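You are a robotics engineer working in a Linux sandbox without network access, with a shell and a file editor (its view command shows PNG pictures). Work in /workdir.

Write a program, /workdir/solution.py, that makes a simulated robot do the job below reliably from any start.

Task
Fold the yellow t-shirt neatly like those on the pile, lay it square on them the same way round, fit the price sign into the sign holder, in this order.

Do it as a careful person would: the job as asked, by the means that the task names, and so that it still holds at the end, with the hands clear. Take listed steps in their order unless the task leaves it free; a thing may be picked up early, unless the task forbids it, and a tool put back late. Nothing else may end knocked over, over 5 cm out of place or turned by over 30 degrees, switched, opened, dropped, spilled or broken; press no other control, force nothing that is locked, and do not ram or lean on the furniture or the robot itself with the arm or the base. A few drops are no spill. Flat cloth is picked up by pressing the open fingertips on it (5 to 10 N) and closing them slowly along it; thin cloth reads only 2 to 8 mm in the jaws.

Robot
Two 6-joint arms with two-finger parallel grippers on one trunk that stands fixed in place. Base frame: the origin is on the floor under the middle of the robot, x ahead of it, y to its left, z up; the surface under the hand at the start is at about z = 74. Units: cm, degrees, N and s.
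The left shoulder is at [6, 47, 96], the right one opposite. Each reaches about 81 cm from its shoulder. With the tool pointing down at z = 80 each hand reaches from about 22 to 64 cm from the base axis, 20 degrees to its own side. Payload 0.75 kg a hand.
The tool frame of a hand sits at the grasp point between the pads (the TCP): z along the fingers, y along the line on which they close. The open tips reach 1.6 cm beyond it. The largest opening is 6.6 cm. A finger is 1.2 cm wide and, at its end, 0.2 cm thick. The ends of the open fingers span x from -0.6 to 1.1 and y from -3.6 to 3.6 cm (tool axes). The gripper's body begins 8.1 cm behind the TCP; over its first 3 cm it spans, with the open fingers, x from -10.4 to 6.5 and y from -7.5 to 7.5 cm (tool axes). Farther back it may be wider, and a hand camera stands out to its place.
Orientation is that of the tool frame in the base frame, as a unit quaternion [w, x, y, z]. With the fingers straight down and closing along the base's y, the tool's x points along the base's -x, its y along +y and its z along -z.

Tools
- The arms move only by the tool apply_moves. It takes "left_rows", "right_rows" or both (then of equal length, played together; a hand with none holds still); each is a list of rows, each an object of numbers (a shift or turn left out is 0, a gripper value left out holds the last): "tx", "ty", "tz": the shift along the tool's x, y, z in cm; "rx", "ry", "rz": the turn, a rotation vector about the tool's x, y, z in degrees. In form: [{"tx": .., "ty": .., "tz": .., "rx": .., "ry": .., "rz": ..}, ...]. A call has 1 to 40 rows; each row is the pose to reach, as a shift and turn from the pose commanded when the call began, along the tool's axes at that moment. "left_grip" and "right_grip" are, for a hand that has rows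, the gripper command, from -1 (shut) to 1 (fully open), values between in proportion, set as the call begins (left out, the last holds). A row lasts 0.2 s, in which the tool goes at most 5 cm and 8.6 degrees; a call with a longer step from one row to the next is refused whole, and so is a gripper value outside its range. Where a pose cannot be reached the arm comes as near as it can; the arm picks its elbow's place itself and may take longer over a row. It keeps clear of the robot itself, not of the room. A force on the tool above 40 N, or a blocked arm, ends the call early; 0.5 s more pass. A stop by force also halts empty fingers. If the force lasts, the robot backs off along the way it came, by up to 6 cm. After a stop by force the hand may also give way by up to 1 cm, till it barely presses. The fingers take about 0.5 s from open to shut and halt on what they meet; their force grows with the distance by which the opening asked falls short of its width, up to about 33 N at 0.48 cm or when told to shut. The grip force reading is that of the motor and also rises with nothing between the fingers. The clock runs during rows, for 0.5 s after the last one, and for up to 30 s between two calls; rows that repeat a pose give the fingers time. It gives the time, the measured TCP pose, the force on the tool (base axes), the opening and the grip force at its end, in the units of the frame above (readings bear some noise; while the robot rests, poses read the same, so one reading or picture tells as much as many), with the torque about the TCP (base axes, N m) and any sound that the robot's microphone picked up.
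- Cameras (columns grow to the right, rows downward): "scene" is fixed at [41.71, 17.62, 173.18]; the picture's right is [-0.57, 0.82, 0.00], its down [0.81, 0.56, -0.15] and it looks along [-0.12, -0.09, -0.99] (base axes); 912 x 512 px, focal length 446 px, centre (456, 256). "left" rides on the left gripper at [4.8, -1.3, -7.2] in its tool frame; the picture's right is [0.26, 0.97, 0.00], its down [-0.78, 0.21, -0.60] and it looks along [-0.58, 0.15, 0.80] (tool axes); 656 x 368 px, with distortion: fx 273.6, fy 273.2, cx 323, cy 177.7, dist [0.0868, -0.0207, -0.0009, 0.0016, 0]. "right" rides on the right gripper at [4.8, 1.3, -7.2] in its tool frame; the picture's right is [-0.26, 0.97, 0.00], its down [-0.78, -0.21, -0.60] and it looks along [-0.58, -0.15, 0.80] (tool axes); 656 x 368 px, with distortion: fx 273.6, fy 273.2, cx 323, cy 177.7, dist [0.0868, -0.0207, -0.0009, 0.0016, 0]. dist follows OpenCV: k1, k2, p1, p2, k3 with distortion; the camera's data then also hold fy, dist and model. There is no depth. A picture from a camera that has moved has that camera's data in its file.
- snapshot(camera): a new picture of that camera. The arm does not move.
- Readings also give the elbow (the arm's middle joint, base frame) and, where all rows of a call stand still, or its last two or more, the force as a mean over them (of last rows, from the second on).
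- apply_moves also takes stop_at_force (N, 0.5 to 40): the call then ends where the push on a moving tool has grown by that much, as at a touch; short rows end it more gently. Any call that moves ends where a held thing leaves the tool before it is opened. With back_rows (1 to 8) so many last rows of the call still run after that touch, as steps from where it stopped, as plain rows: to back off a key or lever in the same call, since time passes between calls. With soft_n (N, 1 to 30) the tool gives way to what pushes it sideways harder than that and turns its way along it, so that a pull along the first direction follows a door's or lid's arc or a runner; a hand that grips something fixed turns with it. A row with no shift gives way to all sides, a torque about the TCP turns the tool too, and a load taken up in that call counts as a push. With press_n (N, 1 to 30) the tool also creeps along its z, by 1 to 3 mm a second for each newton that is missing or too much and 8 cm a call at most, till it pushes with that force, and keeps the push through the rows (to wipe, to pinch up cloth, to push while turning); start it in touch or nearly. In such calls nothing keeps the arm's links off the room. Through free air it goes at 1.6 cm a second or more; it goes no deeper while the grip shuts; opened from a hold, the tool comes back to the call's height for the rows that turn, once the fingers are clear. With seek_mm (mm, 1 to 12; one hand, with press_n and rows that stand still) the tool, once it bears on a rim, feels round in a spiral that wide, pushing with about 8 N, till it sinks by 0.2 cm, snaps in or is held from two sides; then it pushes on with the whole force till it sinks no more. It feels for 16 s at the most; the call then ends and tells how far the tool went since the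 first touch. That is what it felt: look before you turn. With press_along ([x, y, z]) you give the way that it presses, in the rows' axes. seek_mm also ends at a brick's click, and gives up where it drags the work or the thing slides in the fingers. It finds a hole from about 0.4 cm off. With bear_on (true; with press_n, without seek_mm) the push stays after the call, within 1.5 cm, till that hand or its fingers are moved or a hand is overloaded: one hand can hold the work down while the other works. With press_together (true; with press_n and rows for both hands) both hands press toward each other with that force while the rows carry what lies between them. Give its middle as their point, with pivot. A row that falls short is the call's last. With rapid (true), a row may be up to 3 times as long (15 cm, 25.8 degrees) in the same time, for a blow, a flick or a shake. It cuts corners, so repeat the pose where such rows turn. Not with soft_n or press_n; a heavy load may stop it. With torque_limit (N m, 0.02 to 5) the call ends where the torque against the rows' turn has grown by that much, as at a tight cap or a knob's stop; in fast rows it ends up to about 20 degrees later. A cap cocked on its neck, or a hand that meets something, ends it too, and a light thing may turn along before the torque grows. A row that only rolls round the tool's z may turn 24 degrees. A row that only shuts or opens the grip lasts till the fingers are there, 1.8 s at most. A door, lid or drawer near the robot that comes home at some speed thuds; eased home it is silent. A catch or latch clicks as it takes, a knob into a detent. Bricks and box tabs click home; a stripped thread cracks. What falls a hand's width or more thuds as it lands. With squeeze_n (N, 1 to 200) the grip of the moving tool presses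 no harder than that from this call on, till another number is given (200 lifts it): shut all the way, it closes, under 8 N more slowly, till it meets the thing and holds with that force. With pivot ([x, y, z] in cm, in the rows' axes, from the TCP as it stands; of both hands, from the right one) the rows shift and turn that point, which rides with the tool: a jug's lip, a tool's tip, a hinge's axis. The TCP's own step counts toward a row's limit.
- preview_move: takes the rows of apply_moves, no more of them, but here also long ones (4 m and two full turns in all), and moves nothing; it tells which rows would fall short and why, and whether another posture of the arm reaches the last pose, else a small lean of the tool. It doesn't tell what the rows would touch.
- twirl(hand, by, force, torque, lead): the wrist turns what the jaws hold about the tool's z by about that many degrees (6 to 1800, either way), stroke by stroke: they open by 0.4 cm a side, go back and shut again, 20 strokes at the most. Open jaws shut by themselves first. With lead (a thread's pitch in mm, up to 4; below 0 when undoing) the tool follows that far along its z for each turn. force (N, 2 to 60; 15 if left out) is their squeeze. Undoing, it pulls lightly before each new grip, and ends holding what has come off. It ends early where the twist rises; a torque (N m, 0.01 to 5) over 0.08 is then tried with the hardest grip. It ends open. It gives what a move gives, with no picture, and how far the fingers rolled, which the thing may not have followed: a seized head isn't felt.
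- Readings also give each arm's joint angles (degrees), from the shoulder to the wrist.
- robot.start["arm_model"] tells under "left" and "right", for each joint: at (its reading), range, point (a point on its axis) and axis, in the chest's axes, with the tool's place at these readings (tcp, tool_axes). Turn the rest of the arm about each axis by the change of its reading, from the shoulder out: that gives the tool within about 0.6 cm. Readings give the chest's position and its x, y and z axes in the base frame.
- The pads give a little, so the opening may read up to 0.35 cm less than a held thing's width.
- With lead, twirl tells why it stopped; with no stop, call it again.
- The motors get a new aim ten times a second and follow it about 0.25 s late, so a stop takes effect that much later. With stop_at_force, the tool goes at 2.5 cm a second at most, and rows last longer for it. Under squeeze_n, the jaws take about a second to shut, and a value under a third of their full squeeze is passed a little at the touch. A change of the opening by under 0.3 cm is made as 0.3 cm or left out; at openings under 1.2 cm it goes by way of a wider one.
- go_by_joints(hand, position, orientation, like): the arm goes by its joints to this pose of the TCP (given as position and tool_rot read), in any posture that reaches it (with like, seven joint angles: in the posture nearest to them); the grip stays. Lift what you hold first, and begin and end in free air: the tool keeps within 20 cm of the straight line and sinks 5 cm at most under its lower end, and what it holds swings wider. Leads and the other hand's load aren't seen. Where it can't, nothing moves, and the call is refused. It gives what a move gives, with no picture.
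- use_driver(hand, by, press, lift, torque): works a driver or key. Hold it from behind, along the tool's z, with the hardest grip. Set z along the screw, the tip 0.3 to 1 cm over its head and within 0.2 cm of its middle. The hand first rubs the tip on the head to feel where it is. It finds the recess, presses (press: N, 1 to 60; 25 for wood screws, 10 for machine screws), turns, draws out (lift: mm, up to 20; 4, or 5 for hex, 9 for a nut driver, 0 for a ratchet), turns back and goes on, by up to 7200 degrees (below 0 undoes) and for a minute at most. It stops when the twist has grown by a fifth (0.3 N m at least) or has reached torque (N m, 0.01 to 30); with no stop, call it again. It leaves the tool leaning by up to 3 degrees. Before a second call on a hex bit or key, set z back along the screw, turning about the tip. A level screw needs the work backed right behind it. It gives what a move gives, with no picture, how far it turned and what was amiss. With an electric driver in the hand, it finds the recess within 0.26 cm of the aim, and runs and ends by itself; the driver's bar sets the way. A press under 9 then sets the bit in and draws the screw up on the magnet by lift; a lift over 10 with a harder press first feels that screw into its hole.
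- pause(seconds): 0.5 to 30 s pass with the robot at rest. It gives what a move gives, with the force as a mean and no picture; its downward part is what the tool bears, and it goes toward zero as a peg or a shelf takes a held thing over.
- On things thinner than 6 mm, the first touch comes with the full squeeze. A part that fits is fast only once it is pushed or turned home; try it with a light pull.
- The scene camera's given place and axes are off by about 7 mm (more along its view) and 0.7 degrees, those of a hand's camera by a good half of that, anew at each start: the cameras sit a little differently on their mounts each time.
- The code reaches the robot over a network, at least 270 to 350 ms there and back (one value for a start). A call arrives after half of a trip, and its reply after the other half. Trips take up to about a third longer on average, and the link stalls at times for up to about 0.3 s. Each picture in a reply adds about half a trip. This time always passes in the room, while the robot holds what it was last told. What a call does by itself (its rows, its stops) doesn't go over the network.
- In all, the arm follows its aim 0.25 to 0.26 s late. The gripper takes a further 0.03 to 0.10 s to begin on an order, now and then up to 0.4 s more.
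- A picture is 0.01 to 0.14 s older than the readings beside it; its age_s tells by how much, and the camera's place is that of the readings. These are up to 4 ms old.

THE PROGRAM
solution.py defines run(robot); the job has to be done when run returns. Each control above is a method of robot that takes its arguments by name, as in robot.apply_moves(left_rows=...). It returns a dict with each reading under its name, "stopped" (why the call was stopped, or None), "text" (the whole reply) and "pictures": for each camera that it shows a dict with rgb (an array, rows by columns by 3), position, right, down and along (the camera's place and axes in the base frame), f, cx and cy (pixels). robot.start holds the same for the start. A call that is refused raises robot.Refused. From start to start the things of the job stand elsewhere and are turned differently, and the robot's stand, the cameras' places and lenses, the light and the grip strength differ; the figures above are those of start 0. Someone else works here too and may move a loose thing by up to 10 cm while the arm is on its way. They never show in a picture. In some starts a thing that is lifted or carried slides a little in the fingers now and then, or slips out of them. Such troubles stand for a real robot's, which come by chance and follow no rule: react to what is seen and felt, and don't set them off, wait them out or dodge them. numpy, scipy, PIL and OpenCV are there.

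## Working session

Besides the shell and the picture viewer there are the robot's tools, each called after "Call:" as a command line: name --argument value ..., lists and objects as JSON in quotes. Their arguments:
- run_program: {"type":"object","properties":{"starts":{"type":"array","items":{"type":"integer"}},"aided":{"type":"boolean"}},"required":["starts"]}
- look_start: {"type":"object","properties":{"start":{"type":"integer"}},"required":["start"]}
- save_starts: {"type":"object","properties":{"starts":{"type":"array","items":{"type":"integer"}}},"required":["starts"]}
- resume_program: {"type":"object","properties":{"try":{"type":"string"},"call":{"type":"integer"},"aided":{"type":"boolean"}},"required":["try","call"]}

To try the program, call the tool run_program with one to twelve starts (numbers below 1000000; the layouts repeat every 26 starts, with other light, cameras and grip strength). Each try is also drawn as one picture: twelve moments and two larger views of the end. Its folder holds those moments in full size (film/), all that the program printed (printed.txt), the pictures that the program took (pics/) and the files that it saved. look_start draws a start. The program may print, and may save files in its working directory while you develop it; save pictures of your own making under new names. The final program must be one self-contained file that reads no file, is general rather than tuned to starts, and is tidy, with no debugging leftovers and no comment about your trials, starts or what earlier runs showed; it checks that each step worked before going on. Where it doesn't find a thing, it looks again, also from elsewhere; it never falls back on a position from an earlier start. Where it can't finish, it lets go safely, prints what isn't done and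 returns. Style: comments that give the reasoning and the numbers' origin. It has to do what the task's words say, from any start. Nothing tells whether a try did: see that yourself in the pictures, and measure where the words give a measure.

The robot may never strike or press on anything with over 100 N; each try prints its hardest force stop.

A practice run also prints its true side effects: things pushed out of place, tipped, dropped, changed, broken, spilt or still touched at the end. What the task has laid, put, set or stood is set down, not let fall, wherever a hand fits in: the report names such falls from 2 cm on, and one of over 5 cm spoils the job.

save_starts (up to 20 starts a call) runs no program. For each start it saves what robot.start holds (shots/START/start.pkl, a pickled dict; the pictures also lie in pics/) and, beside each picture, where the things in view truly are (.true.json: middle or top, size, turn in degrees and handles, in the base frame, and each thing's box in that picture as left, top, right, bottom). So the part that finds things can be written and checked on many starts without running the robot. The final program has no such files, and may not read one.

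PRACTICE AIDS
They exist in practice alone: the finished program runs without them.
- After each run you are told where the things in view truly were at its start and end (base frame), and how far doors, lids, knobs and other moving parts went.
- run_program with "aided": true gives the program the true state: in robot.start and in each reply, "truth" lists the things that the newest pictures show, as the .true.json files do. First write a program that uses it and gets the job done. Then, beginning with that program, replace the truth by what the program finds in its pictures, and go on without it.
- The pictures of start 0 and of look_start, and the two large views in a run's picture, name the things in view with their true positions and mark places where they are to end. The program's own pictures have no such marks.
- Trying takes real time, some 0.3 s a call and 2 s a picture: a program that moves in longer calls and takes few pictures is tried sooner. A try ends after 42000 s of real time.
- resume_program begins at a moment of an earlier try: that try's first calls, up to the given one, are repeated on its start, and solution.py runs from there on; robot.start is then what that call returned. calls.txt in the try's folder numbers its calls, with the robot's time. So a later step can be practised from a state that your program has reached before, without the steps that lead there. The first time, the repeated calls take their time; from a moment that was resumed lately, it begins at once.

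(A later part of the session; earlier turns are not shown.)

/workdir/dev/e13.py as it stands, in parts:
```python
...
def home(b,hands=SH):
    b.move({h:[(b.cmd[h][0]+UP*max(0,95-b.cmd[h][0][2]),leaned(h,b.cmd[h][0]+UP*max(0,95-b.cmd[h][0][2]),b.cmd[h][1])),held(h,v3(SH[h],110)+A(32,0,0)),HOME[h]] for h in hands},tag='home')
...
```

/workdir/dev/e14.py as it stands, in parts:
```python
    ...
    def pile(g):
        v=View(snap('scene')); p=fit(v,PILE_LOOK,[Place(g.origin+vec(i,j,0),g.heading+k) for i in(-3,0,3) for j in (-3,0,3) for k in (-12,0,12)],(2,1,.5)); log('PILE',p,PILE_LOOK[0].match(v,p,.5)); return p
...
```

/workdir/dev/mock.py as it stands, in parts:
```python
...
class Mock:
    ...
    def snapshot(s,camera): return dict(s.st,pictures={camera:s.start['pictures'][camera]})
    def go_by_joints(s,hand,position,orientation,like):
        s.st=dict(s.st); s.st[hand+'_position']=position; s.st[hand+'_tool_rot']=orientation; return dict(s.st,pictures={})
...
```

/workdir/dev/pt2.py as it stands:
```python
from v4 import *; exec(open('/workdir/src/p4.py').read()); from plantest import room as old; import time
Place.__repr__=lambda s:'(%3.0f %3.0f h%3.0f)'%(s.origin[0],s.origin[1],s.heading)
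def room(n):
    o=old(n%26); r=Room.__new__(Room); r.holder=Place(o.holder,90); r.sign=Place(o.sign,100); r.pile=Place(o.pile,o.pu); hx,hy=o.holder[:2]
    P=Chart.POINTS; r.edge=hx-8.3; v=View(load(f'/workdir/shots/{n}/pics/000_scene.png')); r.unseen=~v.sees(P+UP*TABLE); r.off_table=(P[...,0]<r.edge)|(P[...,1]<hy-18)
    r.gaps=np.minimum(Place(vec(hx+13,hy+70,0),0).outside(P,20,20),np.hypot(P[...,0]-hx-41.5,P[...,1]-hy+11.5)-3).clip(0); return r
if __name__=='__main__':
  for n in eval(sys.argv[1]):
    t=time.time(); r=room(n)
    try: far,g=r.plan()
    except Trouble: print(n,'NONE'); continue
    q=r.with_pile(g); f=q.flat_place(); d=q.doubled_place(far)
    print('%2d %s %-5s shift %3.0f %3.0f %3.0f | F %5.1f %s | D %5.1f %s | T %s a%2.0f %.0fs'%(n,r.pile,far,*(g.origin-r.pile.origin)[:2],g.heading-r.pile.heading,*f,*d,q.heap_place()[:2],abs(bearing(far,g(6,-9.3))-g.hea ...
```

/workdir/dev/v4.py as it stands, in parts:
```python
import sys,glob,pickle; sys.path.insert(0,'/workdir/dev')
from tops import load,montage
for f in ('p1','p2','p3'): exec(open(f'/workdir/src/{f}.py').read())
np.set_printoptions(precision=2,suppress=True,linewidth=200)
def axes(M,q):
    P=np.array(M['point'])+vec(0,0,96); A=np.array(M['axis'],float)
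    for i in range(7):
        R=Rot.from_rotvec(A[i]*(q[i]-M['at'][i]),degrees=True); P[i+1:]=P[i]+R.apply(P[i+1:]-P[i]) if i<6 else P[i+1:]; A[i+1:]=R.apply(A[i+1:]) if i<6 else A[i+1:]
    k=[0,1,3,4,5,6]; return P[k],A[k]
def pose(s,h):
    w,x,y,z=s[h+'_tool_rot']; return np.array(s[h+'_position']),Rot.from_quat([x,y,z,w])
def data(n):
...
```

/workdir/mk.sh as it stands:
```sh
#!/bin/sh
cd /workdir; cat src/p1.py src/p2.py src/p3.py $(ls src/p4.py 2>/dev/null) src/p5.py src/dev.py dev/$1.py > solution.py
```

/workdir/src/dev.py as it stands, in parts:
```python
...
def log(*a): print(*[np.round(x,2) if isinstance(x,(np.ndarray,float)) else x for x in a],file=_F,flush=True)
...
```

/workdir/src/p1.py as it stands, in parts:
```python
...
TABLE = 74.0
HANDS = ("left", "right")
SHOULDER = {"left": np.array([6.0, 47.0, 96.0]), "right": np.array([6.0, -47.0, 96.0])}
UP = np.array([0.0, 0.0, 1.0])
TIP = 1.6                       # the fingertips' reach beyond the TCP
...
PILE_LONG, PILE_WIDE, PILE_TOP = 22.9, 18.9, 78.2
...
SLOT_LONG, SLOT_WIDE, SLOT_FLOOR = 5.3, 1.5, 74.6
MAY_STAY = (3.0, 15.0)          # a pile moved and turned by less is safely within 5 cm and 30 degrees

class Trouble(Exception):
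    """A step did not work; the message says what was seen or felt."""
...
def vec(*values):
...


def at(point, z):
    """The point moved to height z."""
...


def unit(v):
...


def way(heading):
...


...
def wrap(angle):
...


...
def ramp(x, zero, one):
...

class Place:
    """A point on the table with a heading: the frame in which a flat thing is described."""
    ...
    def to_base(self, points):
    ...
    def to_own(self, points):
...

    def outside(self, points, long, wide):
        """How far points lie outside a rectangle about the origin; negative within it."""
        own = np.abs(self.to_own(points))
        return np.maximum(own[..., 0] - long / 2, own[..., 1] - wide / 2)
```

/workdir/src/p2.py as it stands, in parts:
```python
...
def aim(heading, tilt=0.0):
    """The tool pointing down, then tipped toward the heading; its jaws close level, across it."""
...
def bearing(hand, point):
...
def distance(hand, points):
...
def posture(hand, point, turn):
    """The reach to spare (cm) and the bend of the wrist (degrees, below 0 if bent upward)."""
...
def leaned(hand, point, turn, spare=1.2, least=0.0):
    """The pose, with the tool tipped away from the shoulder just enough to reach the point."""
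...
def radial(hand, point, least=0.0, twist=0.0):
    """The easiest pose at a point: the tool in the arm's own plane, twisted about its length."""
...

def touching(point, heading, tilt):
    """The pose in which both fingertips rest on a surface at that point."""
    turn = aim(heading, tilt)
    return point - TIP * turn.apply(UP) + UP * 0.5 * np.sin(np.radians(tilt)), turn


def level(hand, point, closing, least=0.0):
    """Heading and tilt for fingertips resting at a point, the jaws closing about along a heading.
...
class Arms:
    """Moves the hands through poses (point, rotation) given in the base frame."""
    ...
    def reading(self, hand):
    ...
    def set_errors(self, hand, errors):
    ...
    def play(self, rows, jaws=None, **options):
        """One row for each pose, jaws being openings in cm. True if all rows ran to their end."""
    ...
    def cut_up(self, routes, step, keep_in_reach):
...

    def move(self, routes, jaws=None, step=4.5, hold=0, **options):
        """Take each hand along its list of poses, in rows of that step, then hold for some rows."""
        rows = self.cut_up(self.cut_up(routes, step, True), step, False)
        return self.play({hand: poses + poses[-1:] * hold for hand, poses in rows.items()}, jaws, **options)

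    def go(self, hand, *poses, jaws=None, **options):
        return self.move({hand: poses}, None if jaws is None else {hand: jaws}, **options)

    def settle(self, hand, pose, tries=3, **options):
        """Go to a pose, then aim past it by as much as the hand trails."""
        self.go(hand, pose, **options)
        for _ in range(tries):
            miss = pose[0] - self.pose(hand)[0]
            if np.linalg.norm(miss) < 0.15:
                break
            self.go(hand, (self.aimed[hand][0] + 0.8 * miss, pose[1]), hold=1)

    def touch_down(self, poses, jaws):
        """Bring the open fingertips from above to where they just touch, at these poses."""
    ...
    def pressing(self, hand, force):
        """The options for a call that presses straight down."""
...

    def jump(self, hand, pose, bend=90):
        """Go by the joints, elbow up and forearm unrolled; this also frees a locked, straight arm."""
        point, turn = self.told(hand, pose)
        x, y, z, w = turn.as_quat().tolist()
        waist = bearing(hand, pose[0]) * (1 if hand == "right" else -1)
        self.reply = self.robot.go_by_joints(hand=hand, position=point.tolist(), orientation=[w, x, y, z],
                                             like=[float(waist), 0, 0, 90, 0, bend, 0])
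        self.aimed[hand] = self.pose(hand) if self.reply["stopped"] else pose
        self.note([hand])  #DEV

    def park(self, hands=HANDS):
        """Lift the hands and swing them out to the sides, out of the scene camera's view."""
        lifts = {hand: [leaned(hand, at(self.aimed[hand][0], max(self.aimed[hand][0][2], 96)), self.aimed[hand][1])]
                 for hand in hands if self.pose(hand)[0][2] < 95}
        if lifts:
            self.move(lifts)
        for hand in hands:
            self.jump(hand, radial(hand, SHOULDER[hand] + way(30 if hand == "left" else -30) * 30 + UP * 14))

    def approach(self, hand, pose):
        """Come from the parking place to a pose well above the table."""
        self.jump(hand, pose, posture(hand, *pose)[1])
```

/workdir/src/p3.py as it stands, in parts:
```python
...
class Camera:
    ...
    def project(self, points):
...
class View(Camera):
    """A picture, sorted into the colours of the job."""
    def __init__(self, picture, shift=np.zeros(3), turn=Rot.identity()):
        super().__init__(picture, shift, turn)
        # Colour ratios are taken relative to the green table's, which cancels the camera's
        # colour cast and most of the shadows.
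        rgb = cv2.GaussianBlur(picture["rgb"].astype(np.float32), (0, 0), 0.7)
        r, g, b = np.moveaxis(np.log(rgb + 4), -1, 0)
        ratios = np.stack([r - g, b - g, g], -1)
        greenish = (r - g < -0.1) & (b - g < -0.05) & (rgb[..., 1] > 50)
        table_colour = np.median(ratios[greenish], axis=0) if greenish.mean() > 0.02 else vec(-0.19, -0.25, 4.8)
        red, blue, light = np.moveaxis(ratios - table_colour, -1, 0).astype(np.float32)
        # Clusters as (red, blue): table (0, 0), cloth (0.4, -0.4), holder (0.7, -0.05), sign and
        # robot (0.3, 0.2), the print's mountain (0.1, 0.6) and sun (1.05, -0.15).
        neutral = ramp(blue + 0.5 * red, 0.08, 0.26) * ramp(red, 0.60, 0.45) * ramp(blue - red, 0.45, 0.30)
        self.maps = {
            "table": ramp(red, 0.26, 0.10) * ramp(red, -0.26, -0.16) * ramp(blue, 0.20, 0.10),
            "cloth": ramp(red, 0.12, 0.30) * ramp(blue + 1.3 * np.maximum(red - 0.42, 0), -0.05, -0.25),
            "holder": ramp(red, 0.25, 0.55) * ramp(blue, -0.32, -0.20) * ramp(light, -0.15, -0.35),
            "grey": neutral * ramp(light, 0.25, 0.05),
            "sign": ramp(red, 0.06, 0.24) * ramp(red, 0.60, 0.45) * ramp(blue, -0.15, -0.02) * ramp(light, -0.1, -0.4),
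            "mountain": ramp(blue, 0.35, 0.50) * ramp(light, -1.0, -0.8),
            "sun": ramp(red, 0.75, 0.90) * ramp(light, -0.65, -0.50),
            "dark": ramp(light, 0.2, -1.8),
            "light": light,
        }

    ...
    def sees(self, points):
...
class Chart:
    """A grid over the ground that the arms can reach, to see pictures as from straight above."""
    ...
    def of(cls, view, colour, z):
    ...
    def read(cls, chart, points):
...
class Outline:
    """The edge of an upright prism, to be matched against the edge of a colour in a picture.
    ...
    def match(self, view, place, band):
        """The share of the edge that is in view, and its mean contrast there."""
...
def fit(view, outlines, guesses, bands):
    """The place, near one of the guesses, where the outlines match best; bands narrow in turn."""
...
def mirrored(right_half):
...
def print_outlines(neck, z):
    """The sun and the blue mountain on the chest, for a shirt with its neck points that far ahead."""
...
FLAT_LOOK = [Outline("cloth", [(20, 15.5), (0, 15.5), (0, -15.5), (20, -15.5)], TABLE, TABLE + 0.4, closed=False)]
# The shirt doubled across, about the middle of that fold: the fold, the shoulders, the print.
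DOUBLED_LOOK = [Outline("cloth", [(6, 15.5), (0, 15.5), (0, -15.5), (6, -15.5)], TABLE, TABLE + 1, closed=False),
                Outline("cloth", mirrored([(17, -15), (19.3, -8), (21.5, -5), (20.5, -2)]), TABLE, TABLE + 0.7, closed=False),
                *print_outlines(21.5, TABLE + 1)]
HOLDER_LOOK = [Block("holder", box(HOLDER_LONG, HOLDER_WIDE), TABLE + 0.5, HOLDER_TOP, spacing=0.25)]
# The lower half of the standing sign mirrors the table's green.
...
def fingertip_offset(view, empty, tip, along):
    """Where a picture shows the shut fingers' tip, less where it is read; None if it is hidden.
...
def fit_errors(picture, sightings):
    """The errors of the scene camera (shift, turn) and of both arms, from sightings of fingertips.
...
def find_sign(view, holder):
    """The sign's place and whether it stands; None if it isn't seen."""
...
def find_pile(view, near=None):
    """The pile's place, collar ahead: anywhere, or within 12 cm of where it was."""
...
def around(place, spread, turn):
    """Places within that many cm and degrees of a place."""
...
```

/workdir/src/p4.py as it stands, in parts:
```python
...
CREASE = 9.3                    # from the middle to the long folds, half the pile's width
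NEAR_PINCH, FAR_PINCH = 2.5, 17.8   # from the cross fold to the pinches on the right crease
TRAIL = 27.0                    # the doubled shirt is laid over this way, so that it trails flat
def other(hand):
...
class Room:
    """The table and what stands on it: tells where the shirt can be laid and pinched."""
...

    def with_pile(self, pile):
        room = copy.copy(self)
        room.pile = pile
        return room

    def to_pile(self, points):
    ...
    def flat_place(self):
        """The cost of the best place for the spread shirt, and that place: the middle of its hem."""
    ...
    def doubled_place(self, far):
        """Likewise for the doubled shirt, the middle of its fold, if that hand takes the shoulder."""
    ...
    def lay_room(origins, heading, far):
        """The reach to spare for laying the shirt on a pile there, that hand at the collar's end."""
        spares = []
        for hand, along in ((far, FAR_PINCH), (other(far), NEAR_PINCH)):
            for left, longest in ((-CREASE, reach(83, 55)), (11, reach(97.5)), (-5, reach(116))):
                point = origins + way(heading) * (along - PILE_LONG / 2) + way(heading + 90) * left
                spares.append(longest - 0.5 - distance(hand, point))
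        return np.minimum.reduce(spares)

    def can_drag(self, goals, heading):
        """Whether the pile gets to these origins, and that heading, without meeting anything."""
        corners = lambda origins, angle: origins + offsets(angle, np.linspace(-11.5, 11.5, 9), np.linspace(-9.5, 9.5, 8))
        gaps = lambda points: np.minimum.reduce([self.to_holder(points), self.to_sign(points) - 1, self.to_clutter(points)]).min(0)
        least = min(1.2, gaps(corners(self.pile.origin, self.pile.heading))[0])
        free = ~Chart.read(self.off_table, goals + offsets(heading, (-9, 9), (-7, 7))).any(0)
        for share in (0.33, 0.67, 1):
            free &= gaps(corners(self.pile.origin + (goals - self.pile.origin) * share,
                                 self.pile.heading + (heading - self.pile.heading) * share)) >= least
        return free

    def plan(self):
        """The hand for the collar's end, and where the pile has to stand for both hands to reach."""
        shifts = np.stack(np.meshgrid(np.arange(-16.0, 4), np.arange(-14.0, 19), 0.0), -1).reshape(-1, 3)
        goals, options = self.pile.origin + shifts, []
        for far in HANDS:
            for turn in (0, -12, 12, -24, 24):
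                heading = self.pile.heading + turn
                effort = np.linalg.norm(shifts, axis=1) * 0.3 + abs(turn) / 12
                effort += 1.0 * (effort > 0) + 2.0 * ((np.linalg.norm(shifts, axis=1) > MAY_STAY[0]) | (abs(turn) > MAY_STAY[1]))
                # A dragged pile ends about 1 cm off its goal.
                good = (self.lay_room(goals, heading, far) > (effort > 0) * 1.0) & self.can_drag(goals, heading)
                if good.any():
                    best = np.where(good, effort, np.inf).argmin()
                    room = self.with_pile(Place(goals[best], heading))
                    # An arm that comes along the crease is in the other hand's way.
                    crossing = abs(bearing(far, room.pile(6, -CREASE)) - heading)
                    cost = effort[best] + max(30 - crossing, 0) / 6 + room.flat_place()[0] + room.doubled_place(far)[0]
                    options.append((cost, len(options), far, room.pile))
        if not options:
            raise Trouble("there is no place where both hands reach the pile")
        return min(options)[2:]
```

View /workdir/view/a.jpg

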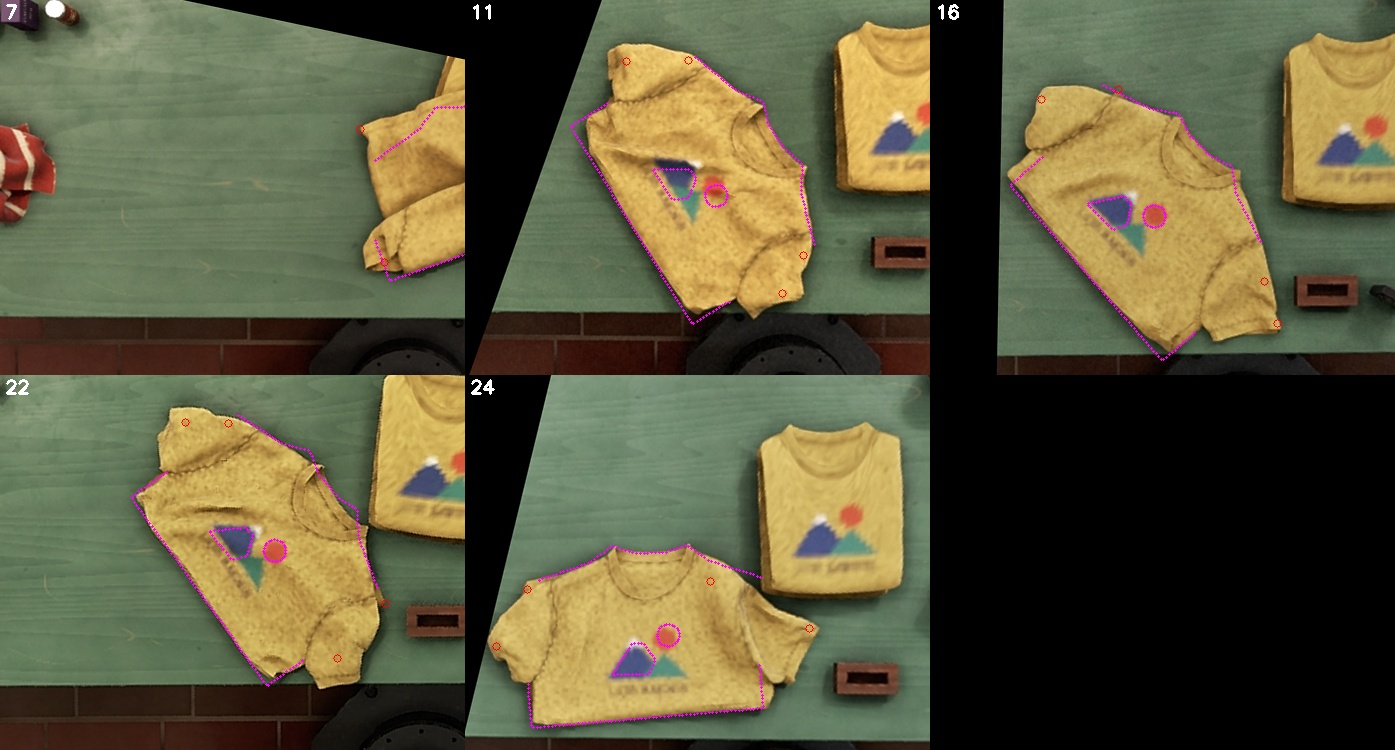

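```bash
cd /workdir
python3 - <<'EOF'
import re
p='/workdir/src/p1.py'; s=open(p).read()
s=s.replace("MAY_STAY = (3.0, 15.0)          # a pile moved and turned by less is safely within 5 cm and 30 degrees",
"MAY_STAY = (3.6, 22.0)          # a pile moved and turned by less is safely within 5 cm and 30 degrees")
s=s.replace('''    def outside(self, points, long, wide):''','''    def gap(self, other):
        """How far another place is from this one, and by how much it is turned."""
        return np.linalg.norm(other.origin - self.origin), abs(wrap(other.heading - self.heading))

    def near(self, other, cm, degrees):
        return bool(np.all(np.array(self.gap(other)) <= (cm, degrees)))

    def outside(self, points, long, wide):''')
open(p,'w').write(s)

p='/workdir/src/p2.py'; s=open(p).read()
s=s.replace('''def touching(point, heading, tilt):''','''def carrying(hand, point, least=0.0, heading=None):
    """A pose for carrying cloth, aimed higher by the sag of the arm: 2 cm when it is stretched."""
    twist = 0.0 if heading is None else np.clip(wrap(heading - bearing(hand, point)), -110, 110)
    return radial(hand, point + UP * 2 * ramp(distance(hand, point), 50, 78), least, twist)


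def touching(point, heading, tilt):''')
s=s.replace('''    def move(self, routes, jaws=None, step=4.5, hold=0, **options):
        """Take each hand along its list of poses, in rows of that step, then hold for some rows."""
        rows = self.cut_up(self.cut_up(routes, step, True), step, False)
        return self.play({hand: poses + poses[-1:] * hold for hand, poses in rows.items()}, jaws, **options)
''','''    def move(self, routes, jaws=None, step=4.5, hold=0, **options):
        """Take each hand along its list of poses, in rows of that step, then hold for some rows.

        A call ends at a row that falls short, so the rest is sent again; not so after a collision.
        """
        routes = self.cut_up(routes, step, True)
        for _ in range(4):
            rows = self.cut_up(routes, step, False)
            if self.play({hand: poses + poses[-1:] * hold for hand, poses in rows.items()}, jaws, **options):
                return True
            misses = sum(np.linalg.norm([point - self.pose(hand)[0] for point, _ in poses], axis=1)
                         for hand, poses in routes.items())
            rest = misses.argmin() + 2
            if self.reply["stopped"] or rest >= len(misses):
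                break
            routes = {hand: poses[rest:] for hand, poses in routes.items()}
        return False
''')
s=s.replace('''        for hand in hands:
            self.jump(hand, radial(hand, SHOULDER[hand] + way(30 if hand == "left" else -30) * 30 + UP * 14))

    def approach(self, hand, pose):
        """Come from the parking place to a pose well above the table."""
        self.jump(hand, pose, posture(hand, *pose)[1])
''','''        for hand in hands:
            pose = radial(hand, SHOULDER[hand] + way(30 if hand == "left" else -30) * 30 + UP * 14)
            if np.linalg.norm(self.pose(hand)[0] - pose[0]) > 5:
                self.jump(hand, pose)
''')
s=s.replace('''    def jump(self, hand, pose, bend=90):''','''    def jump(self, hand, pose):''')
s=s.replace('''        self.reply = self.robot.go_by_joints(hand=hand, position=point.tolist(), orientation=[w, x, y, z],
                                             like=[float(waist), 0, 0, 90, 0, bend, 0])
''','''        try:
            self.reply = self.robot.go_by_joints(hand=hand, position=point.tolist(), orientation=[w, x, y, z],
                                                 like=[float(waist), 0, 0, 90, 0, float(posture(hand, *pose)[1]), 0])
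        except self.robot.Refused:
            self.go(hand, pose)
            return
''')
open(p,'w').write(s)

p='/workdir/src/p3.py'; s=open(p).read()
s=s.replace('''            "dark": ramp(light, 0.2, -1.8),
            "light": light,
''','''            "light": light,
''')
s=s.replace('''# The shirt doubled across, about the middle of that fold: the fold, the shoulders, the print.
DOUBLED_LOOK = [Outline("cloth", [(6, 15.5), (0, 15.5), (0, -15.5), (6, -15.5)], TABLE, TABLE + 1, closed=False),
                Outline("cloth", mirrored([(17, -15), (19.3, -8), (21.5, -5), (20.5, -2)]), TABLE, TABLE + 0.7, closed=False),
                *print_outlines(21.5, TABLE + 1)]
''','''# The shirt doubled across, about the middle of that fold: the fold; the shoulders and the print.
NECK = 21.5
FOLD_LOOK = [Outline("cloth", [(6, 15.5), (0, 15.5), (0, -15.5), (6, -15.5)], TABLE, TABLE + 1, closed=False)]
CHEST_LOOK = [Outline("cloth", mirrored([(NECK - 4.5, -15), (NECK - 2.2, -8), (NECK, -5), (NECK - 1, -2)]),
                      TABLE, TABLE + 0.7, closed=False), *print_outlines(NECK, TABLE + 1)]
''')
s+='''

def whole_in_view(view, cloth):
    return all(view.sees(cloth + way(heading) * 1.5 + UP * TABLE).all() for heading in (0, 90, 180, 270))


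def blob_near(view, colour, z, point, radius):
    """The largest patch of a colour whose middle is near a point, or None."""
    blobs = Chart.blobs(Chart.of(view, colour, z) > 0.5, 2)
    return next((blob for blob in blobs if np.linalg.norm(blob.mean(0) - at(point, 0)) < radius), None)


def find_flat(view, guess):
    """The middle of the hem, if the shirt lies spread out and face up about there."""
    place = fit(view, FLAT_LOOK, around(guess, 8, 18), (2, 1, 0.5))
    seen, contrast = FLAT_LOOK[0].match(view, place, 1)
    mountain = blob_near(view, "mountain", TABLE + 1, place(27, 2.5), 7)
    log('FLAT', guess, place, seen, contrast, None if mountain is None else np.percentile(place.to_own(mountain)[:, :2], [5, 50], axis=0).ravel())  #DEV
    if seen < 0.5 or contrast < 0.4 or mountain is None:
        return None
    # The mountain's foot is 25.5 cm from the hem, unless the hem is tucked under.
    return place if np.percentile(place.to_own(mountain)[:, 0], 5) > 22 else None


def find_doubled(view, guess):
    """The middles of the fold and of the neck, if the shirt lies neatly doubled about there."""
    rough = around(fit(view, FOLD_LOOK + CHEST_LOOK, around(guess, 6, 12), (2,)), 2, 0)
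    fold, chest = fit(view, FOLD_LOOK, rough, (1, 0.5)), fit(view, CHEST_LOOK, rough, (1, 0.5))
    neck = Place(chest(NECK), chest.heading)
    length, aside, _ = fold.to_own(neck.origin)
    matches = [FOLD_LOOK[0].match(view, fold, 1), CHEST_LOOK[0].match(view, chest, 1)]
    log('DOUBLED', guess, fold, length, aside, neck.heading - fold.heading, np.ravel(matches))  #DEV
    good = all(seen > 0.5 and contrast > 0.3 for seen, contrast in matches) and 19 < length < 25.5 and abs(aside) < 4.5
    return (fold, neck) if good else None
'''
open(p,'w').write(s)

p='/workdir/src/p4.py'; s=open(p).read()
s=s.replace('''    def with_pile(self, pile):
        room = copy.copy(self)
        room.pile = pile
        return room
''','''    def with_things(self, **places):
        room = copy.copy(self)
        vars(room).update(places)
        return room
''')
s=s[:s.index('    def plan(self):')]+'''    def plan(self):
        """The cost of the best plan, its hand for the collar's end, and where the pile has to stand."""
        shifts = np.stack(np.meshgrid(np.arange(-16.0, 4), np.arange(-16.0, 19), 0.0), -1).reshape(-1, 3)
        goals, lengths, options = self.pile.origin + shifts, np.linalg.norm(shifts, axis=1), []
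        for far in HANDS:
            for turn in (0, -9, 9, -18, 18, -28):
                heading = self.pile.heading + turn
                effort = lengths * 0.3 + abs(turn) / 10
                effort += 1.5 * (effort > 0) + 3.0 * ((lengths > MAY_STAY[0] - 0.5) | (abs(turn) > MAY_STAY[1]))
                # A dragged pile ends about 1 cm off its goal.
                good = (self.lay_room(goals, heading, far) > (effort > 0) * 1.0) & self.can_drag(goals, heading)
                if good.any():
                    best = np.where(good, effort, np.inf).argmin()
                    room = self.with_things(pile=Place(goals[best], heading))
                    # An arm that comes along the crease is in the other hand's way.
                    crossing = abs(bearing(far, room.pile(6, -CREASE)) - heading)
                    cost = effort[best] + max(30 - crossing, 0) / 4 + room.flat_place()[0] + room.doubled_place(far)[0]
                    options.append((cost, far, room.pile))
        return min(options, key=lambda option: option[0], default=(np.inf, None, None))

    def sign_aside(self):
        """A place for the sign that is out of the way: at the table's edge, to the holder's right."""
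        spot = vec(self.edge + 4.5, self.holder.origin[1] - 12, 0)
        return Place(spot, self.holder.heading)
'''
open(p,'w').write(s)
p='/workdir/dev/pt2.py'; s=open(p).read()
s=s.replace('''    try: far,g=r.plan()
    except Trouble: print(n,'NONE'); continue
    q=r.with_pile(g)''','''    c,far,g=r.plan(); r2=r.with_things(sign=r.sign_aside()); c2,far2,g2=r2.plan(); print('%5.1f %5.1f'%(c,c2),end=' ')
    if c2<c-4: c,far,g,r=c2,far2,g2,r2; print('S',end='')
    else: print(' ',end='')
    if far is None: print(n,'NONE'); continue
    q=r.with_things(pile=g)''')
open(p,'w').write(s)
EOF
cd dev; timeout 550 python3 pt2.py "range(26)"
```

```text
 -0.2  -1.7   0 ( 50   4 h  4) left  shift   0   0   0 | F   2.0 ( 32  43 h-50) | D  -2.2 ( 28  27 h  0) | T [34. 17.] a50 7s
 -3.6  -4.3   1 ( 57  -2 h 14) right shift   0   0   0 | F  -3.7 ( 39  39 h-50) | D  -2.8 ( 42  30 h-55) | T [41. 13.] a18 5s
 -1.5  -1.5   2 ( 56 -20 h  2) right shift  -2   6 -28 | F  -5.0 ( 37  24 h-50) | D  -5.8 ( 34  23 h-35) | T [37. 14.] a51 6s
  0.1   0.1   3 ( 55 -16 h 18) right shift   0   8 -28 | F  -4.5 ( 27  22 h  0) | D  -5.2 ( 38  25 h-30) | T [41. 13.] a38 4s
 10.8  11.1   4 ( 66  12 h  4) left  shift -10  -2   0 | F   3.7 ( 36  42 h-50) | D  -0.4 ( 35  27 h-15) | T [39. 16.] a43 4s
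  7.2   5.5   5 ( 58   4 h  1) left  shift  -3   2  -9 | F   1.8 ( 36  42 h-50) | D  -1.1 ( 36  22 h-10) | T [39. 14.] a35 3s
  2.4   1.0   6 ( 58   2 h  0) right shift  -1  -7 -28 | F  -3.7 ( 34  34 h-35) | D  -3.4 ( 42  30 h-55) | T [41. 13.] a59 5s
 -9.2  -9.2   7 ( 60 -13 h-18) right shift  -1   0 -18 | F  -6.8 ( 29  20 h  0) | D  -6.0 ( 39  20 h-35) | T [41. 13.] a60 6s
 -4.7  -4.7   8 ( 50 -16 h 16) right shift  -1   4 -28 | F  -7.3 ( 26  21 h -5) | D  -5.9 ( 31  19 h-15) | T [37. 14.] a39 6s
 -3.9  -3.9   9 ( 60  -8 h  8) right shift  -2   1 -18 | F  -4.4 ( 41  36 h-55) | D  -3.4 ( 42  30 h-55) | T [41. 13.] a38 6s
  0.2  -1.6  10 ( 56  -2 h 22) right shift   0  -1 -18 | F  -2.1 ( 43  39 h-55) | D  -1.8 ( 41  32 h-50) | T [41. 13.] a28 5s
 -6.8  -6.8  11 ( 58  -4 h  2) right shift   0   0   0 | F  -4.1 ( 41  37 h-55) | D  -3.1 ( 42  30 h-55) | T [41. 13.] a28 5s
 -2.9  -2.9  12 ( 62  -4 h 19) right shift  -6   0 -18 | F  -5.7 ( 23  25 h  0) | D  -5.3 ( 27  19 h  5) | T [37. 14.] a30 6s
 -0.9  -2.3  13 ( 59   3 h-26) right shift  -2  -8 -18 | F  -4.4 ( 41  36 h-55) | D  -5.2 ( 43  29 h-55) | T [41. 13.] a77 3s
 -4.3  -4.3  14 ( 59  -3 h -9) right shift  -2  -2   9 | F  -4.4 ( 41  37 h-55) | D  -3.2 ( 42  30 h-55) | T [41. 13.] a30 5s
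  8.8   4.2 S15 ( 68   7 h-20) right shift -11 -12 -18 | F  -3.1 ( 41  34 h-45) | D  -4.0 ( 46  29 h-60) | T [41. 12.] a70 3s
 -7.3  -8.0  16 ( 56  -3 h -1) right shift   0   0   0 | F  -4.0 ( 23  26 h  0) | D  -3.4 ( 37  32 h-50) | T [37. 13.] a33 6s
  inf   3.1 S17 ( 66  -4 h -5) right shift  -5  -7 -28 | F  -3.4 ( 40  32 h-40) | D  -3.4 ( 45  25 h-45) | T [45. 10.] a58 1s
  inf   inf  18 NONE
 -2.2  -2.2  19 ( 57 -16 h  7) right shift  -1   5 -28 | F  -5.3 ( 29  21 h  0) | D  -5.7 ( 37  23 h-20) | T [41. 13.] a47 4s
 -0.5  -0.5  20 ( 65  -2 h 17) right shift  -8  -2 -18 | F  -4.6 ( 21  26 h  0) | D  -4.6 ( 28  20 h  0) | T [37. 14.] a31 7s
 -2.0  -2.2  21 ( 57  -2 h-12) right shift  -1  -2   9 | F  -3.1 ( 39  39 h-50) | D  -2.0 ( 41  32 h-50) | T [41. 13.] a34 5s
 -6.4  -6.4  22 ( 61  -5 h -7) right shift  -2  -2 -18 | F  -5.4 ( 40  33 h-45) | D  -5.1 ( 46  28 h-60) | T [41. 13.] a53 5s
 28.8  28.8  23 ( 66 -11 h  4) left  shift -11  18   0 | F  16.7 ( 41  40 h-60) | D   1.2 ( 36  19 h  0) | T [41. 12.] a45 1s
 -4.0  -3.4  24 ( 56   6 h  2) left  shift  -1   0  -9 | F  -3.9 ( 35  39 h-55) | D  -2.8 ( 35  23 h-10) | T [37. 13.] a37 5s
 15.4  15.4  25 ( 63  -2 h 25) left  shift  -6  11  18 | F   4.1 ( 41  40 h-55) | D   1.2 ( 40  24 h-15) | T [43. 14.] a76 2s
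```

```bash
cd /workdir; python3 - <<'EOF'
p='/workdir/src/p4.py'; s=open(p).read()
s=s.replace("NEAR_PINCH, FAR_PINCH = 2.5, 17.8 ","NEAR_PINCH, FAR_PINCH = 2.5, 17.3 ")
s=s.replace("spares.append(longest - 0.5 - distance(hand, point))","spares.append(longest - distance(hand, point))")
s=s.replace("for turn in (0, -9, 9, -18, 18, -28):","for turn in (0, -9, 9, -18, 18, -28, -45, -60, -75):")
s=s.replace("for share in (0.33, 0.67, 1):","for share in (0.2, 0.4, 0.6, 0.8, 1):")
s=s.replace('''                good = (self.lay_room(goals, heading, far) > (effort > 0) * 1.0) & self.can_drag(goals, heading)
''','''                good = self.lay_room(goals, heading, far) > 0.2 + (effort > 0) * 0.8
                if good.any():
                    good[good] = self.can_drag(goals[good], heading)
''')
s=s.replace('''                    options.append((cost, far, room.pile))
''','''                    options.append((cost, far, room.pile))
''')
open(p,'w').write(s)
EOF
cd dev; timeout 550 python3 pt2.py "range(26)"
```

```text
 -0.3  -1.7   0 ( 50   4 h  4) left  shift   0   0   0 | F   2.0 ( 32  43 h-50) | D  -2.3 ( 28  27 h  0) | T [34. 17.] a50 10s
 -3.1  -3.9   1 ( 57  -2 h 14) right shift   0   0   0 | F  -3.7 ( 39  39 h-50) | D  -2.3 ( 42  30 h-55) | T [41. 13.] a18 8s
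 -3.8  -3.8   2 ( 56 -20 h  2) right shift  -2   1 -45 | F  -7.5 ( 25  14 h  0) | D  -6.0 ( 36  13 h-45) | T [37. 14.] a64 9s
 -2.4  -2.4   3 ( 55 -16 h 18) right shift   2   0 -60 | F  -7.5 ( 30  18 h  0) | D  -6.0 ( 40  19 h-40) | T [41. 13.] a64 6s
 11.4  12.0   4 ( 66  12 h  4) left  shift  -9  -4  -9 | F   2.3 ( 36  42 h-50) | D   0.7 ( 37  26 h-15) | T [39. 16.] a36 6s
  2.7   2.8   5 ( 58   4 h  1) left  shift  -2   2  -9 | F   0.6 ( 37  38 h-55) | D  -1.1 ( 36  22 h-10) | T [40. 13.] a35 5s
  2.2   0.7   6 ( 58   2 h  0) right shift   0  -6 -45 | F  -4.2 ( 35  33 h-35) | D  -4.5 ( 43  29 h-55) | T [41. 13.] a78 7s
 -9.7  -9.7   7 ( 60 -13 h-18) right shift   0   0 -18 | F  -7.0 ( 29  19 h  0) | D  -6.0 ( 39  19 h-35) | T [41. 13.] a59 9s
 -4.7  -4.7   8 ( 50 -16 h 16) right shift   0   4 -28 | F  -7.3 ( 26  21 h -5) | D  -5.9 ( 31  19 h-15) | T [37. 14.] a39 10s
 -5.0  -5.0   9 ( 60  -8 h  8) right shift  -1   1 -18 | F  -4.9 ( 41  35 h-50) | D  -3.9 ( 42  29 h-55) | T [41. 13.] a38 8s
 -0.3  -3.2  10 ( 56  -2 h 22) right shift   0   0   0 | F  -3.0 ( 35  34 h-35) | D  -2.0 ( 42  29 h-50) | T [41. 13.] a11 8s
 -6.3  -6.3  11 ( 58  -4 h  2) right shift   0   0   0 | F  -4.1 ( 41  37 h-55) | D  -2.6 ( 43  30 h-60) | T [41. 13.] a28 8s
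 -3.8  -3.8  12 ( 62  -4 h 19) right shift  -4   0 -18 | F  -5.8 ( 23  25 h  0) | D  -5.6 ( 28  20 h  0) | T [37. 14.] a29 10s
 -1.4  -2.6  13 ( 59   3 h-26) right shift  -2  -8  -9 | F  -4.4 ( 41  36 h-55) | D  -4.9 ( 44  29 h-60) | T [41. 13.] a67 6s
 -5.4  -5.4  14 ( 59  -3 h -9) right shift  -2  -2 -18 | F  -4.9 ( 41  35 h-50) | D  -4.7 ( 44  29 h-60) | T [41. 13.] a58 7s
  8.3   4.7  15 ( 68   7 h-20) left  shift -12  -1   9 | F   0.4 ( 38  39 h-55) | D  -1.1 ( 36  22 h-10) | T [40. 13.] a32 4s
 -7.7  -8.4  16 ( 56  -3 h -1) right shift   0   0   0 | F  -4.0 ( 23  26 h  0) | D  -3.8 ( 37  32 h-50) | T [37. 13.] a33 9s
  inf   2.9 S17 ( 66  -4 h -5) right shift  -5  -6 -28 | F  -3.4 ( 40  32 h-40) | D  -3.4 ( 45  25 h-45) | T [45. 10.] a59 2s
 16.2  12.4  18 ( 66   7 h-19) right shift  -5  -3 -75 | F  -0.4 ( 42  38 h-50) | D   2.8 ( 46  21 h-30) | T [45. 12.] a139 2s
 -3.6  -3.6  19 ( 57 -16 h  7) right shift   0   1 -45 | F  -7.0 ( 29  20 h  0) | D  -6.0 ( 40  19 h-40) | T [41. 13.] a61 6s
 -1.3  -1.5  20 ( 65  -2 h 17) right shift  -7  -2 -18 | F  -4.6 ( 21  26 h  0) | D  -5.2 ( 28  20 h  0) | T [37. 14.] a31 9s
 -4.1  -5.1  21 ( 57  -2 h-12) right shift   0  -3 -18 | F  -3.6 ( 40  38 h-55) | D  -4.7 ( 43  29 h-55) | T [41. 13.] a61 7s
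 -7.1  -7.1  22 ( 61  -5 h -7) right shift  -1  -2  -9 | F  -5.3 ( 40  33 h-45) | D  -4.9 ( 46  28 h-60) | T [41. 13.] a43 7s
  0.7  -0.5  23 ( 66 -11 h  4) right shift  -3   0 -60 | F  -5.0 ( 30  17 h  0) | D  -5.7 ( 46  23 h-45) | T [47.  9.] a82 3s
 -6.0  -5.5  24 ( 56   6 h  2) left  shift   0   0   0 | F  -3.4 ( 34  39 h-55) | D  -2.6 ( 39  24 h-20) | T [37. 13.] a44 9s
  8.2   6.4  25 ( 63  -2 h 25) right shift  -1  -8 -75 | F  -3.0 ( 40  27 h-30) | D  -3.3 ( 45  25 h-45) | T [45. 10.] a77 3s
```

```bash
cd /workdir; python3 - <<'EOF'
p='/workdir/src/p4.py'; s=open(p).read()
s=s[:s.index('    def plan(self):')]+'''    def plan(self):
        """The cost of the best plan, its hand for the collar's end, and where the pile has to stand."""
        shifts = np.stack(np.meshgrid(np.arange(-16.0, 4), np.arange(-16.0, 19), 0.0), -1).reshape(-1, 3)
        goals, lengths, options = self.pile.origin + shifts, np.linalg.norm(shifts, axis=1), []
        for far in HANDS:
            for turn in (0, -9, 9, -18, 18, -28, -45, -60, -75):
                heading = self.pile.heading + turn
                effort = lengths * 0.3 + abs(turn) / 10 + max(abs(turn) - 28, 0) / 10
                effort += 1.5 * (effort > 0) + 3.0 * ((lengths > MAY_STAY[0] - 0.5) | (abs(turn) > MAY_STAY[1]))
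                # A dragged pile ends about 1 cm off its goal.
                good = self.lay_room(goals, heading, far) > 0.2 + (effort > 0) * 0.8
                if good.any():
                    good[good] = self.can_drag(goals[good], heading)
                if good.any():
                    best = np.where(good, effort, np.inf).argmin()
                    pile = Place(goals[best], heading)
                    # An arm that comes along the crease is in the other hand's way.
                    crossing = abs(bearing(far, pile(6, -CREASE)) - heading)
                    options.append((effort[best] + max(30 - crossing, 0) / 4, far, pile))
        plans = []
        for effort, far, pile in sorted(options, key=lambda option: option[0])[:5]:
            room = self.with_things(pile=pile)
            plans.append((effort + room.flat_place()[0] + room.doubled_place(far)[0], far, pile))
        return min(plans, key=lambda plan: plan[0], default=(np.inf, None, None))

    def sign_aside(self):
        """A place for the sign that is out of the way: at the table's edge, to the holder's right."""
        return Place(vec(self.edge + 4.5, self.holder.origin[1] - 12, 0), self.holder.heading)
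'''
open(p,'w').write(s)
EOF
cat > src/p5.py <<'EOF'


# ---------------------------------------------------------------- the job

SIDES = {"left": 1, "right": -1}


class Job:
    def __init__(self, robot):
        self.robot, self.arms = robot, Arms(robot)
        self.camera_error = ()
        self.room = self.home = self.far = self.last_view = None

    # ------------------------------------------------------------ looking

    def picture(self, camera):
        return self.robot.snapshot(camera=camera)["pictures"][camera]

    def scene(self):
        return View(self.picture("scene"), *self.camera_error)

    def hand_view(self, hand):
        picture = self.picture(hand)
        (read, read_turn), (true, true_turn) = self.arms.reading(hand), self.arms.pose(hand)
        turn, lens = true_turn * read_turn.inv(), np.array(picture["position"]) - read
        return View(picture, true + turn.apply(lens) - read - lens, turn)

    def views(self, *spots):
        """The scene with the hands out of it; then, if more is asked for, each spot from a hand."""
        self.arms.park()
        self.last_view = self.scene()
        yield self.last_view
        for spot in spots:
            hand = min(HANDS, key=lambda hand: distance(hand, spot))
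            # The camera sees past the fingers best some 20 cm ahead of a hand held this high.
            out = way(bearing(hand, spot)) * max(distance(hand, spot) - 20, 24)
            self.arms.go(hand, radial(hand, at(SHOULDER[hand] + out, 112), 10), jaws=6.6, hold=2)
            view = self.hand_view(hand)
            self.arms.park()
            yield view

    def search(self, finder, *spots):
        return next((found for found in map(finder, self.views(*spots)) if found is not None), None)

    def find(self, what, finder, *spots):
        found = self.search(finder, *spots)
        if found is None:
            raise Trouble(f"the {what} is not to be seen")
        return found

    def disturbed(self):
        """Whether there now is cloth where the last look showed bare table: someone has moved it."""
        bare = ndimage.binary_erosion(Chart.of(self.last_view, "table", TABLE) > 0.5, iterations=3)
        area = np.sum(bare & (Chart.of(self.scene(), "cloth", TABLE) > 0.5)) * Chart.STEP ** 2
        log('DISTURBED', area)  #DEV
        return area > 12

    def calibrate(self):
        """Show the shut fingertips to the scene camera, to make arms and camera agree."""
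        arms, picture = self.arms, self.picture("scene")
        empty, sightings = View(picture), []
        # Wrists bent down and up by turns, which tells the forearm's error from the waist's.
        for count, (z, dx, dy, least) in enumerate([(104, 8, 10, 30), (104, -4, 10, 30), (94, -4, 10, 85), (94, 8, 10, 85),
                                                    (98, 2, 14, 85), (108, 2, 7, 60)]):
            if count >= 4 and all(sum(seen[0] == hand for seen in sightings) >= 3 for hand in HANDS):
                break
            axis = empty.axes[2]
            middle = np.clip(empty.position + axis * (z - empty.position[2]) / axis[2], (36, -6, z), (46, 12, z))
            poses = {}
            for hand, side in SIDES.items():
                point = middle + vec(dx, dy * side, 0)
                # Seen from less than 60 degrees off its length, the gripper hides its fingertips.
                tilts = [tilt for tilt in range(least, 90, 5)
                         if aim(bearing(hand, point), tilt).apply(UP) @ unit(point - empty.position) < 0.5]
                poses[hand] = radial(hand, point, min(tilts, default=90))
            arms.move({hand: [pose] for hand, pose in poses.items()}, dict.fromkeys(HANDS, 0), hold=2)
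            view = self.scene()
            for hand in HANDS:
                point, turn = arms.reading(hand)
                tip = point + TIP * turn.apply(UP)
                offset = fingertip_offset(view, empty, tip, turn.apply(UP))
                if offset is not None:
                    sightings.append((hand, (point, turn), view.project(tip + offset)))
        self.camera_error, errors = fit_errors(picture, sightings)
        log('CAL', len(sightings), self.camera_error[0], self.camera_error[1].as_rotvec(degrees=True), *errors.values())  #DEV
        for hand in HANDS:
            arms.set_errors(hand, errors[hand])

    def survey(self):
        """Find the holder, the sign and the pile, and map the table."""
        ahead = [vec(x, y, 0) for x in (40, 60) for y in (-15, 15)]
        holder = self.find("sign holder", find_holder, *ahead)
        sign, _ = self.find("sign", lambda view: find_sign(view, holder), holder(-10), holder(-10, -12), holder(10))
        self.home = self.find("pile", find_pile, *ahead[::-1])
        self.room = Room(self.last_view, holder, sign, self.home)
        log('SURVEY', holder, sign, self.home, 'edge', self.room.edge)  #DEV

    def check_things(self):
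        """Note where pile and sign are in the last view, in case someone has moved them."""
        room, view = self.room, self.last_view
        sign, pile = find_sign(view, room.holder), find_pile(view, room.pile)
        if sign:
            room.sign = sign[0]
        if pile and not pile.near(room.pile, 1.5, 8):
            log('PILE MOVED', room.pile, pile)  #DEV
            self.home = Place(self.home.origin + pile.origin - room.pile.origin,
                              self.home.heading + pile.heading - room.pile.heading)
            room.pile = pile

    def hover(self, points):
        """Bring the hands over these points. False if things were moved since the last look."""
        self.arms.move({hand: [radial(hand, at(point, 93))] for hand, point in points.items()})
        return not self.disturbed()

    # ------------------------------------------------------------ the pile

    def stroke_pile(self, goal, top):
        """Press the open fingers on the pile, as near its middle as they reach, and draw it along."""
        arms, pile, options = self.arms, self.room.pile, []
        for hand in HANDS:
            for spot in np.ndindex(9, 7):
                spot = vec(2 * spot[0] - 8, 2 * spot[1] - 6, top)
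                out = max(distance(hand, place.to_base(spot)) for place in (pile, goal))
                options.append((np.hypot(*spot[:2]) + 3 * max(out - 72.5, 0) + out / 20, hand, *spot))
        _, hand, *spot = min(options)
        turn = wrap(goal.heading - pile.heading)
        start, end = pile(*spot), goal(*spot)
        heading = (bearing(hand, start) + bearing(hand, end) - turn) / 2
        tilt = max(level(hand, start, heading + 90)[1], level(hand, end, heading + turn + 90)[1])
        log('STROKE', hand, spot, start, end, heading, tilt)  #DEV
        if not self.hover({hand: start}):
            return False
        arms.touch_down({hand: touching(start, heading, tilt)}, 6.6)
        arms.play({hand: [arms.aimed[hand]] * 5}, **arms.pressing(hand, 8))
        offset, route = arms.aimed[hand][0] - touching(start, heading, tilt)[0], []
        for share in np.arange(1, 13) / 12:
            tips = Place(pile.origin + (goal.origin - pile.origin) * share, pile.heading + turn * share)(*spot)
            point, rotation = touching(tips, heading + turn * share, tilt)
            route.append((point + offset, rotation))
        arms.go(hand, *route, step=1, hold=2, **arms.pressing(hand, 8))
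        arms.go(hand, leaned(hand, arms.aimed[hand][0] + UP * 7, arms.aimed[hand][1]))
        return True

    def move_pile(self, goal, top, good_enough):
        """Draw the pile to the goal, by strokes that turn it by 30 degrees at most."""
        room = self.room
        for _ in range(7):
            if good_enough(room.pile):
                return
            turn = wrap(goal.heading - room.pile.heading)
            share = 1 / np.ceil(abs(turn) / 30 + 0.01)
            shift = (goal.origin - room.pile.origin) * share
            # The pile trails the command by about 0.7 cm.
            stop = Place(room.pile.origin + shift * (1 + 0.7 / max(np.linalg.norm(shift), 2)), room.pile.heading + turn * share)
            if self.stroke_pile(stop, top):
                room.pile = self.find("pile", lambda view: find_pile(view, stop), stop.origin)
                log('PILE want', stop, 'got', room.pile)  #DEV
            else:
                next(self.views())
                self.check_things()
        if not good_enough(room.pile):
            raise Trouble("the pile does not follow the fingers")
EOF
cat > dev/e17.py <<'EOF'
def main(robot):
    j=Job(robot); j.arms.park(); j.calibrate(); j.survey(); r=j.room
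    c,far,g=r.plan(); log('PLAN',c,far,g)
    if g is None: g=Place(r.pile.origin,r.pile.heading-30)
    if r.pile.near(g,1,5): g=Place(r.pile.origin,r.pile.heading-28)
    j.move_pile(g,PILE_TOP,lambda p:p.near(g,1.2,6)); print('to',g,'got',r.pile)
    j.move_pile(j.home,PILE_TOP,lambda p:p.near(j.home,*MAY_STAY)); print('to',j.home,'got',r.pile)
EOF
./mk.sh e17; timeout 300 python3 dev/mock.py 0 3; tail -5 /tmp/mock/log.txt | cut -c1-200; grep "PLAN\|SURVEY" /tmp/mock/log.txt
```

```text
EXC Trouble('the pile does not follow the fingers')
0 ok 126.9 []
EXC Trouble('the pile does not follow the fingers')
3 ok 123.7 []
    ~~~~~~~~~~~^^^^^^^^^^^^^^^^^^^^^^^^^^^^^^^^^^^^^
  File "/workdir/solution.py", line 1069, in move_pile
    raise Trouble("the pile does not follow the fingers")
<run_path>.Trouble: the pile does not follow the fingers

SURVEY (38.5 -13.5 h90.0) (35.3 -23.7 h113.0) (55.3 -15.5 h18.6) edge 29.0
PLAN -2.96 right (54.3 -9.5 h-9.4)
```

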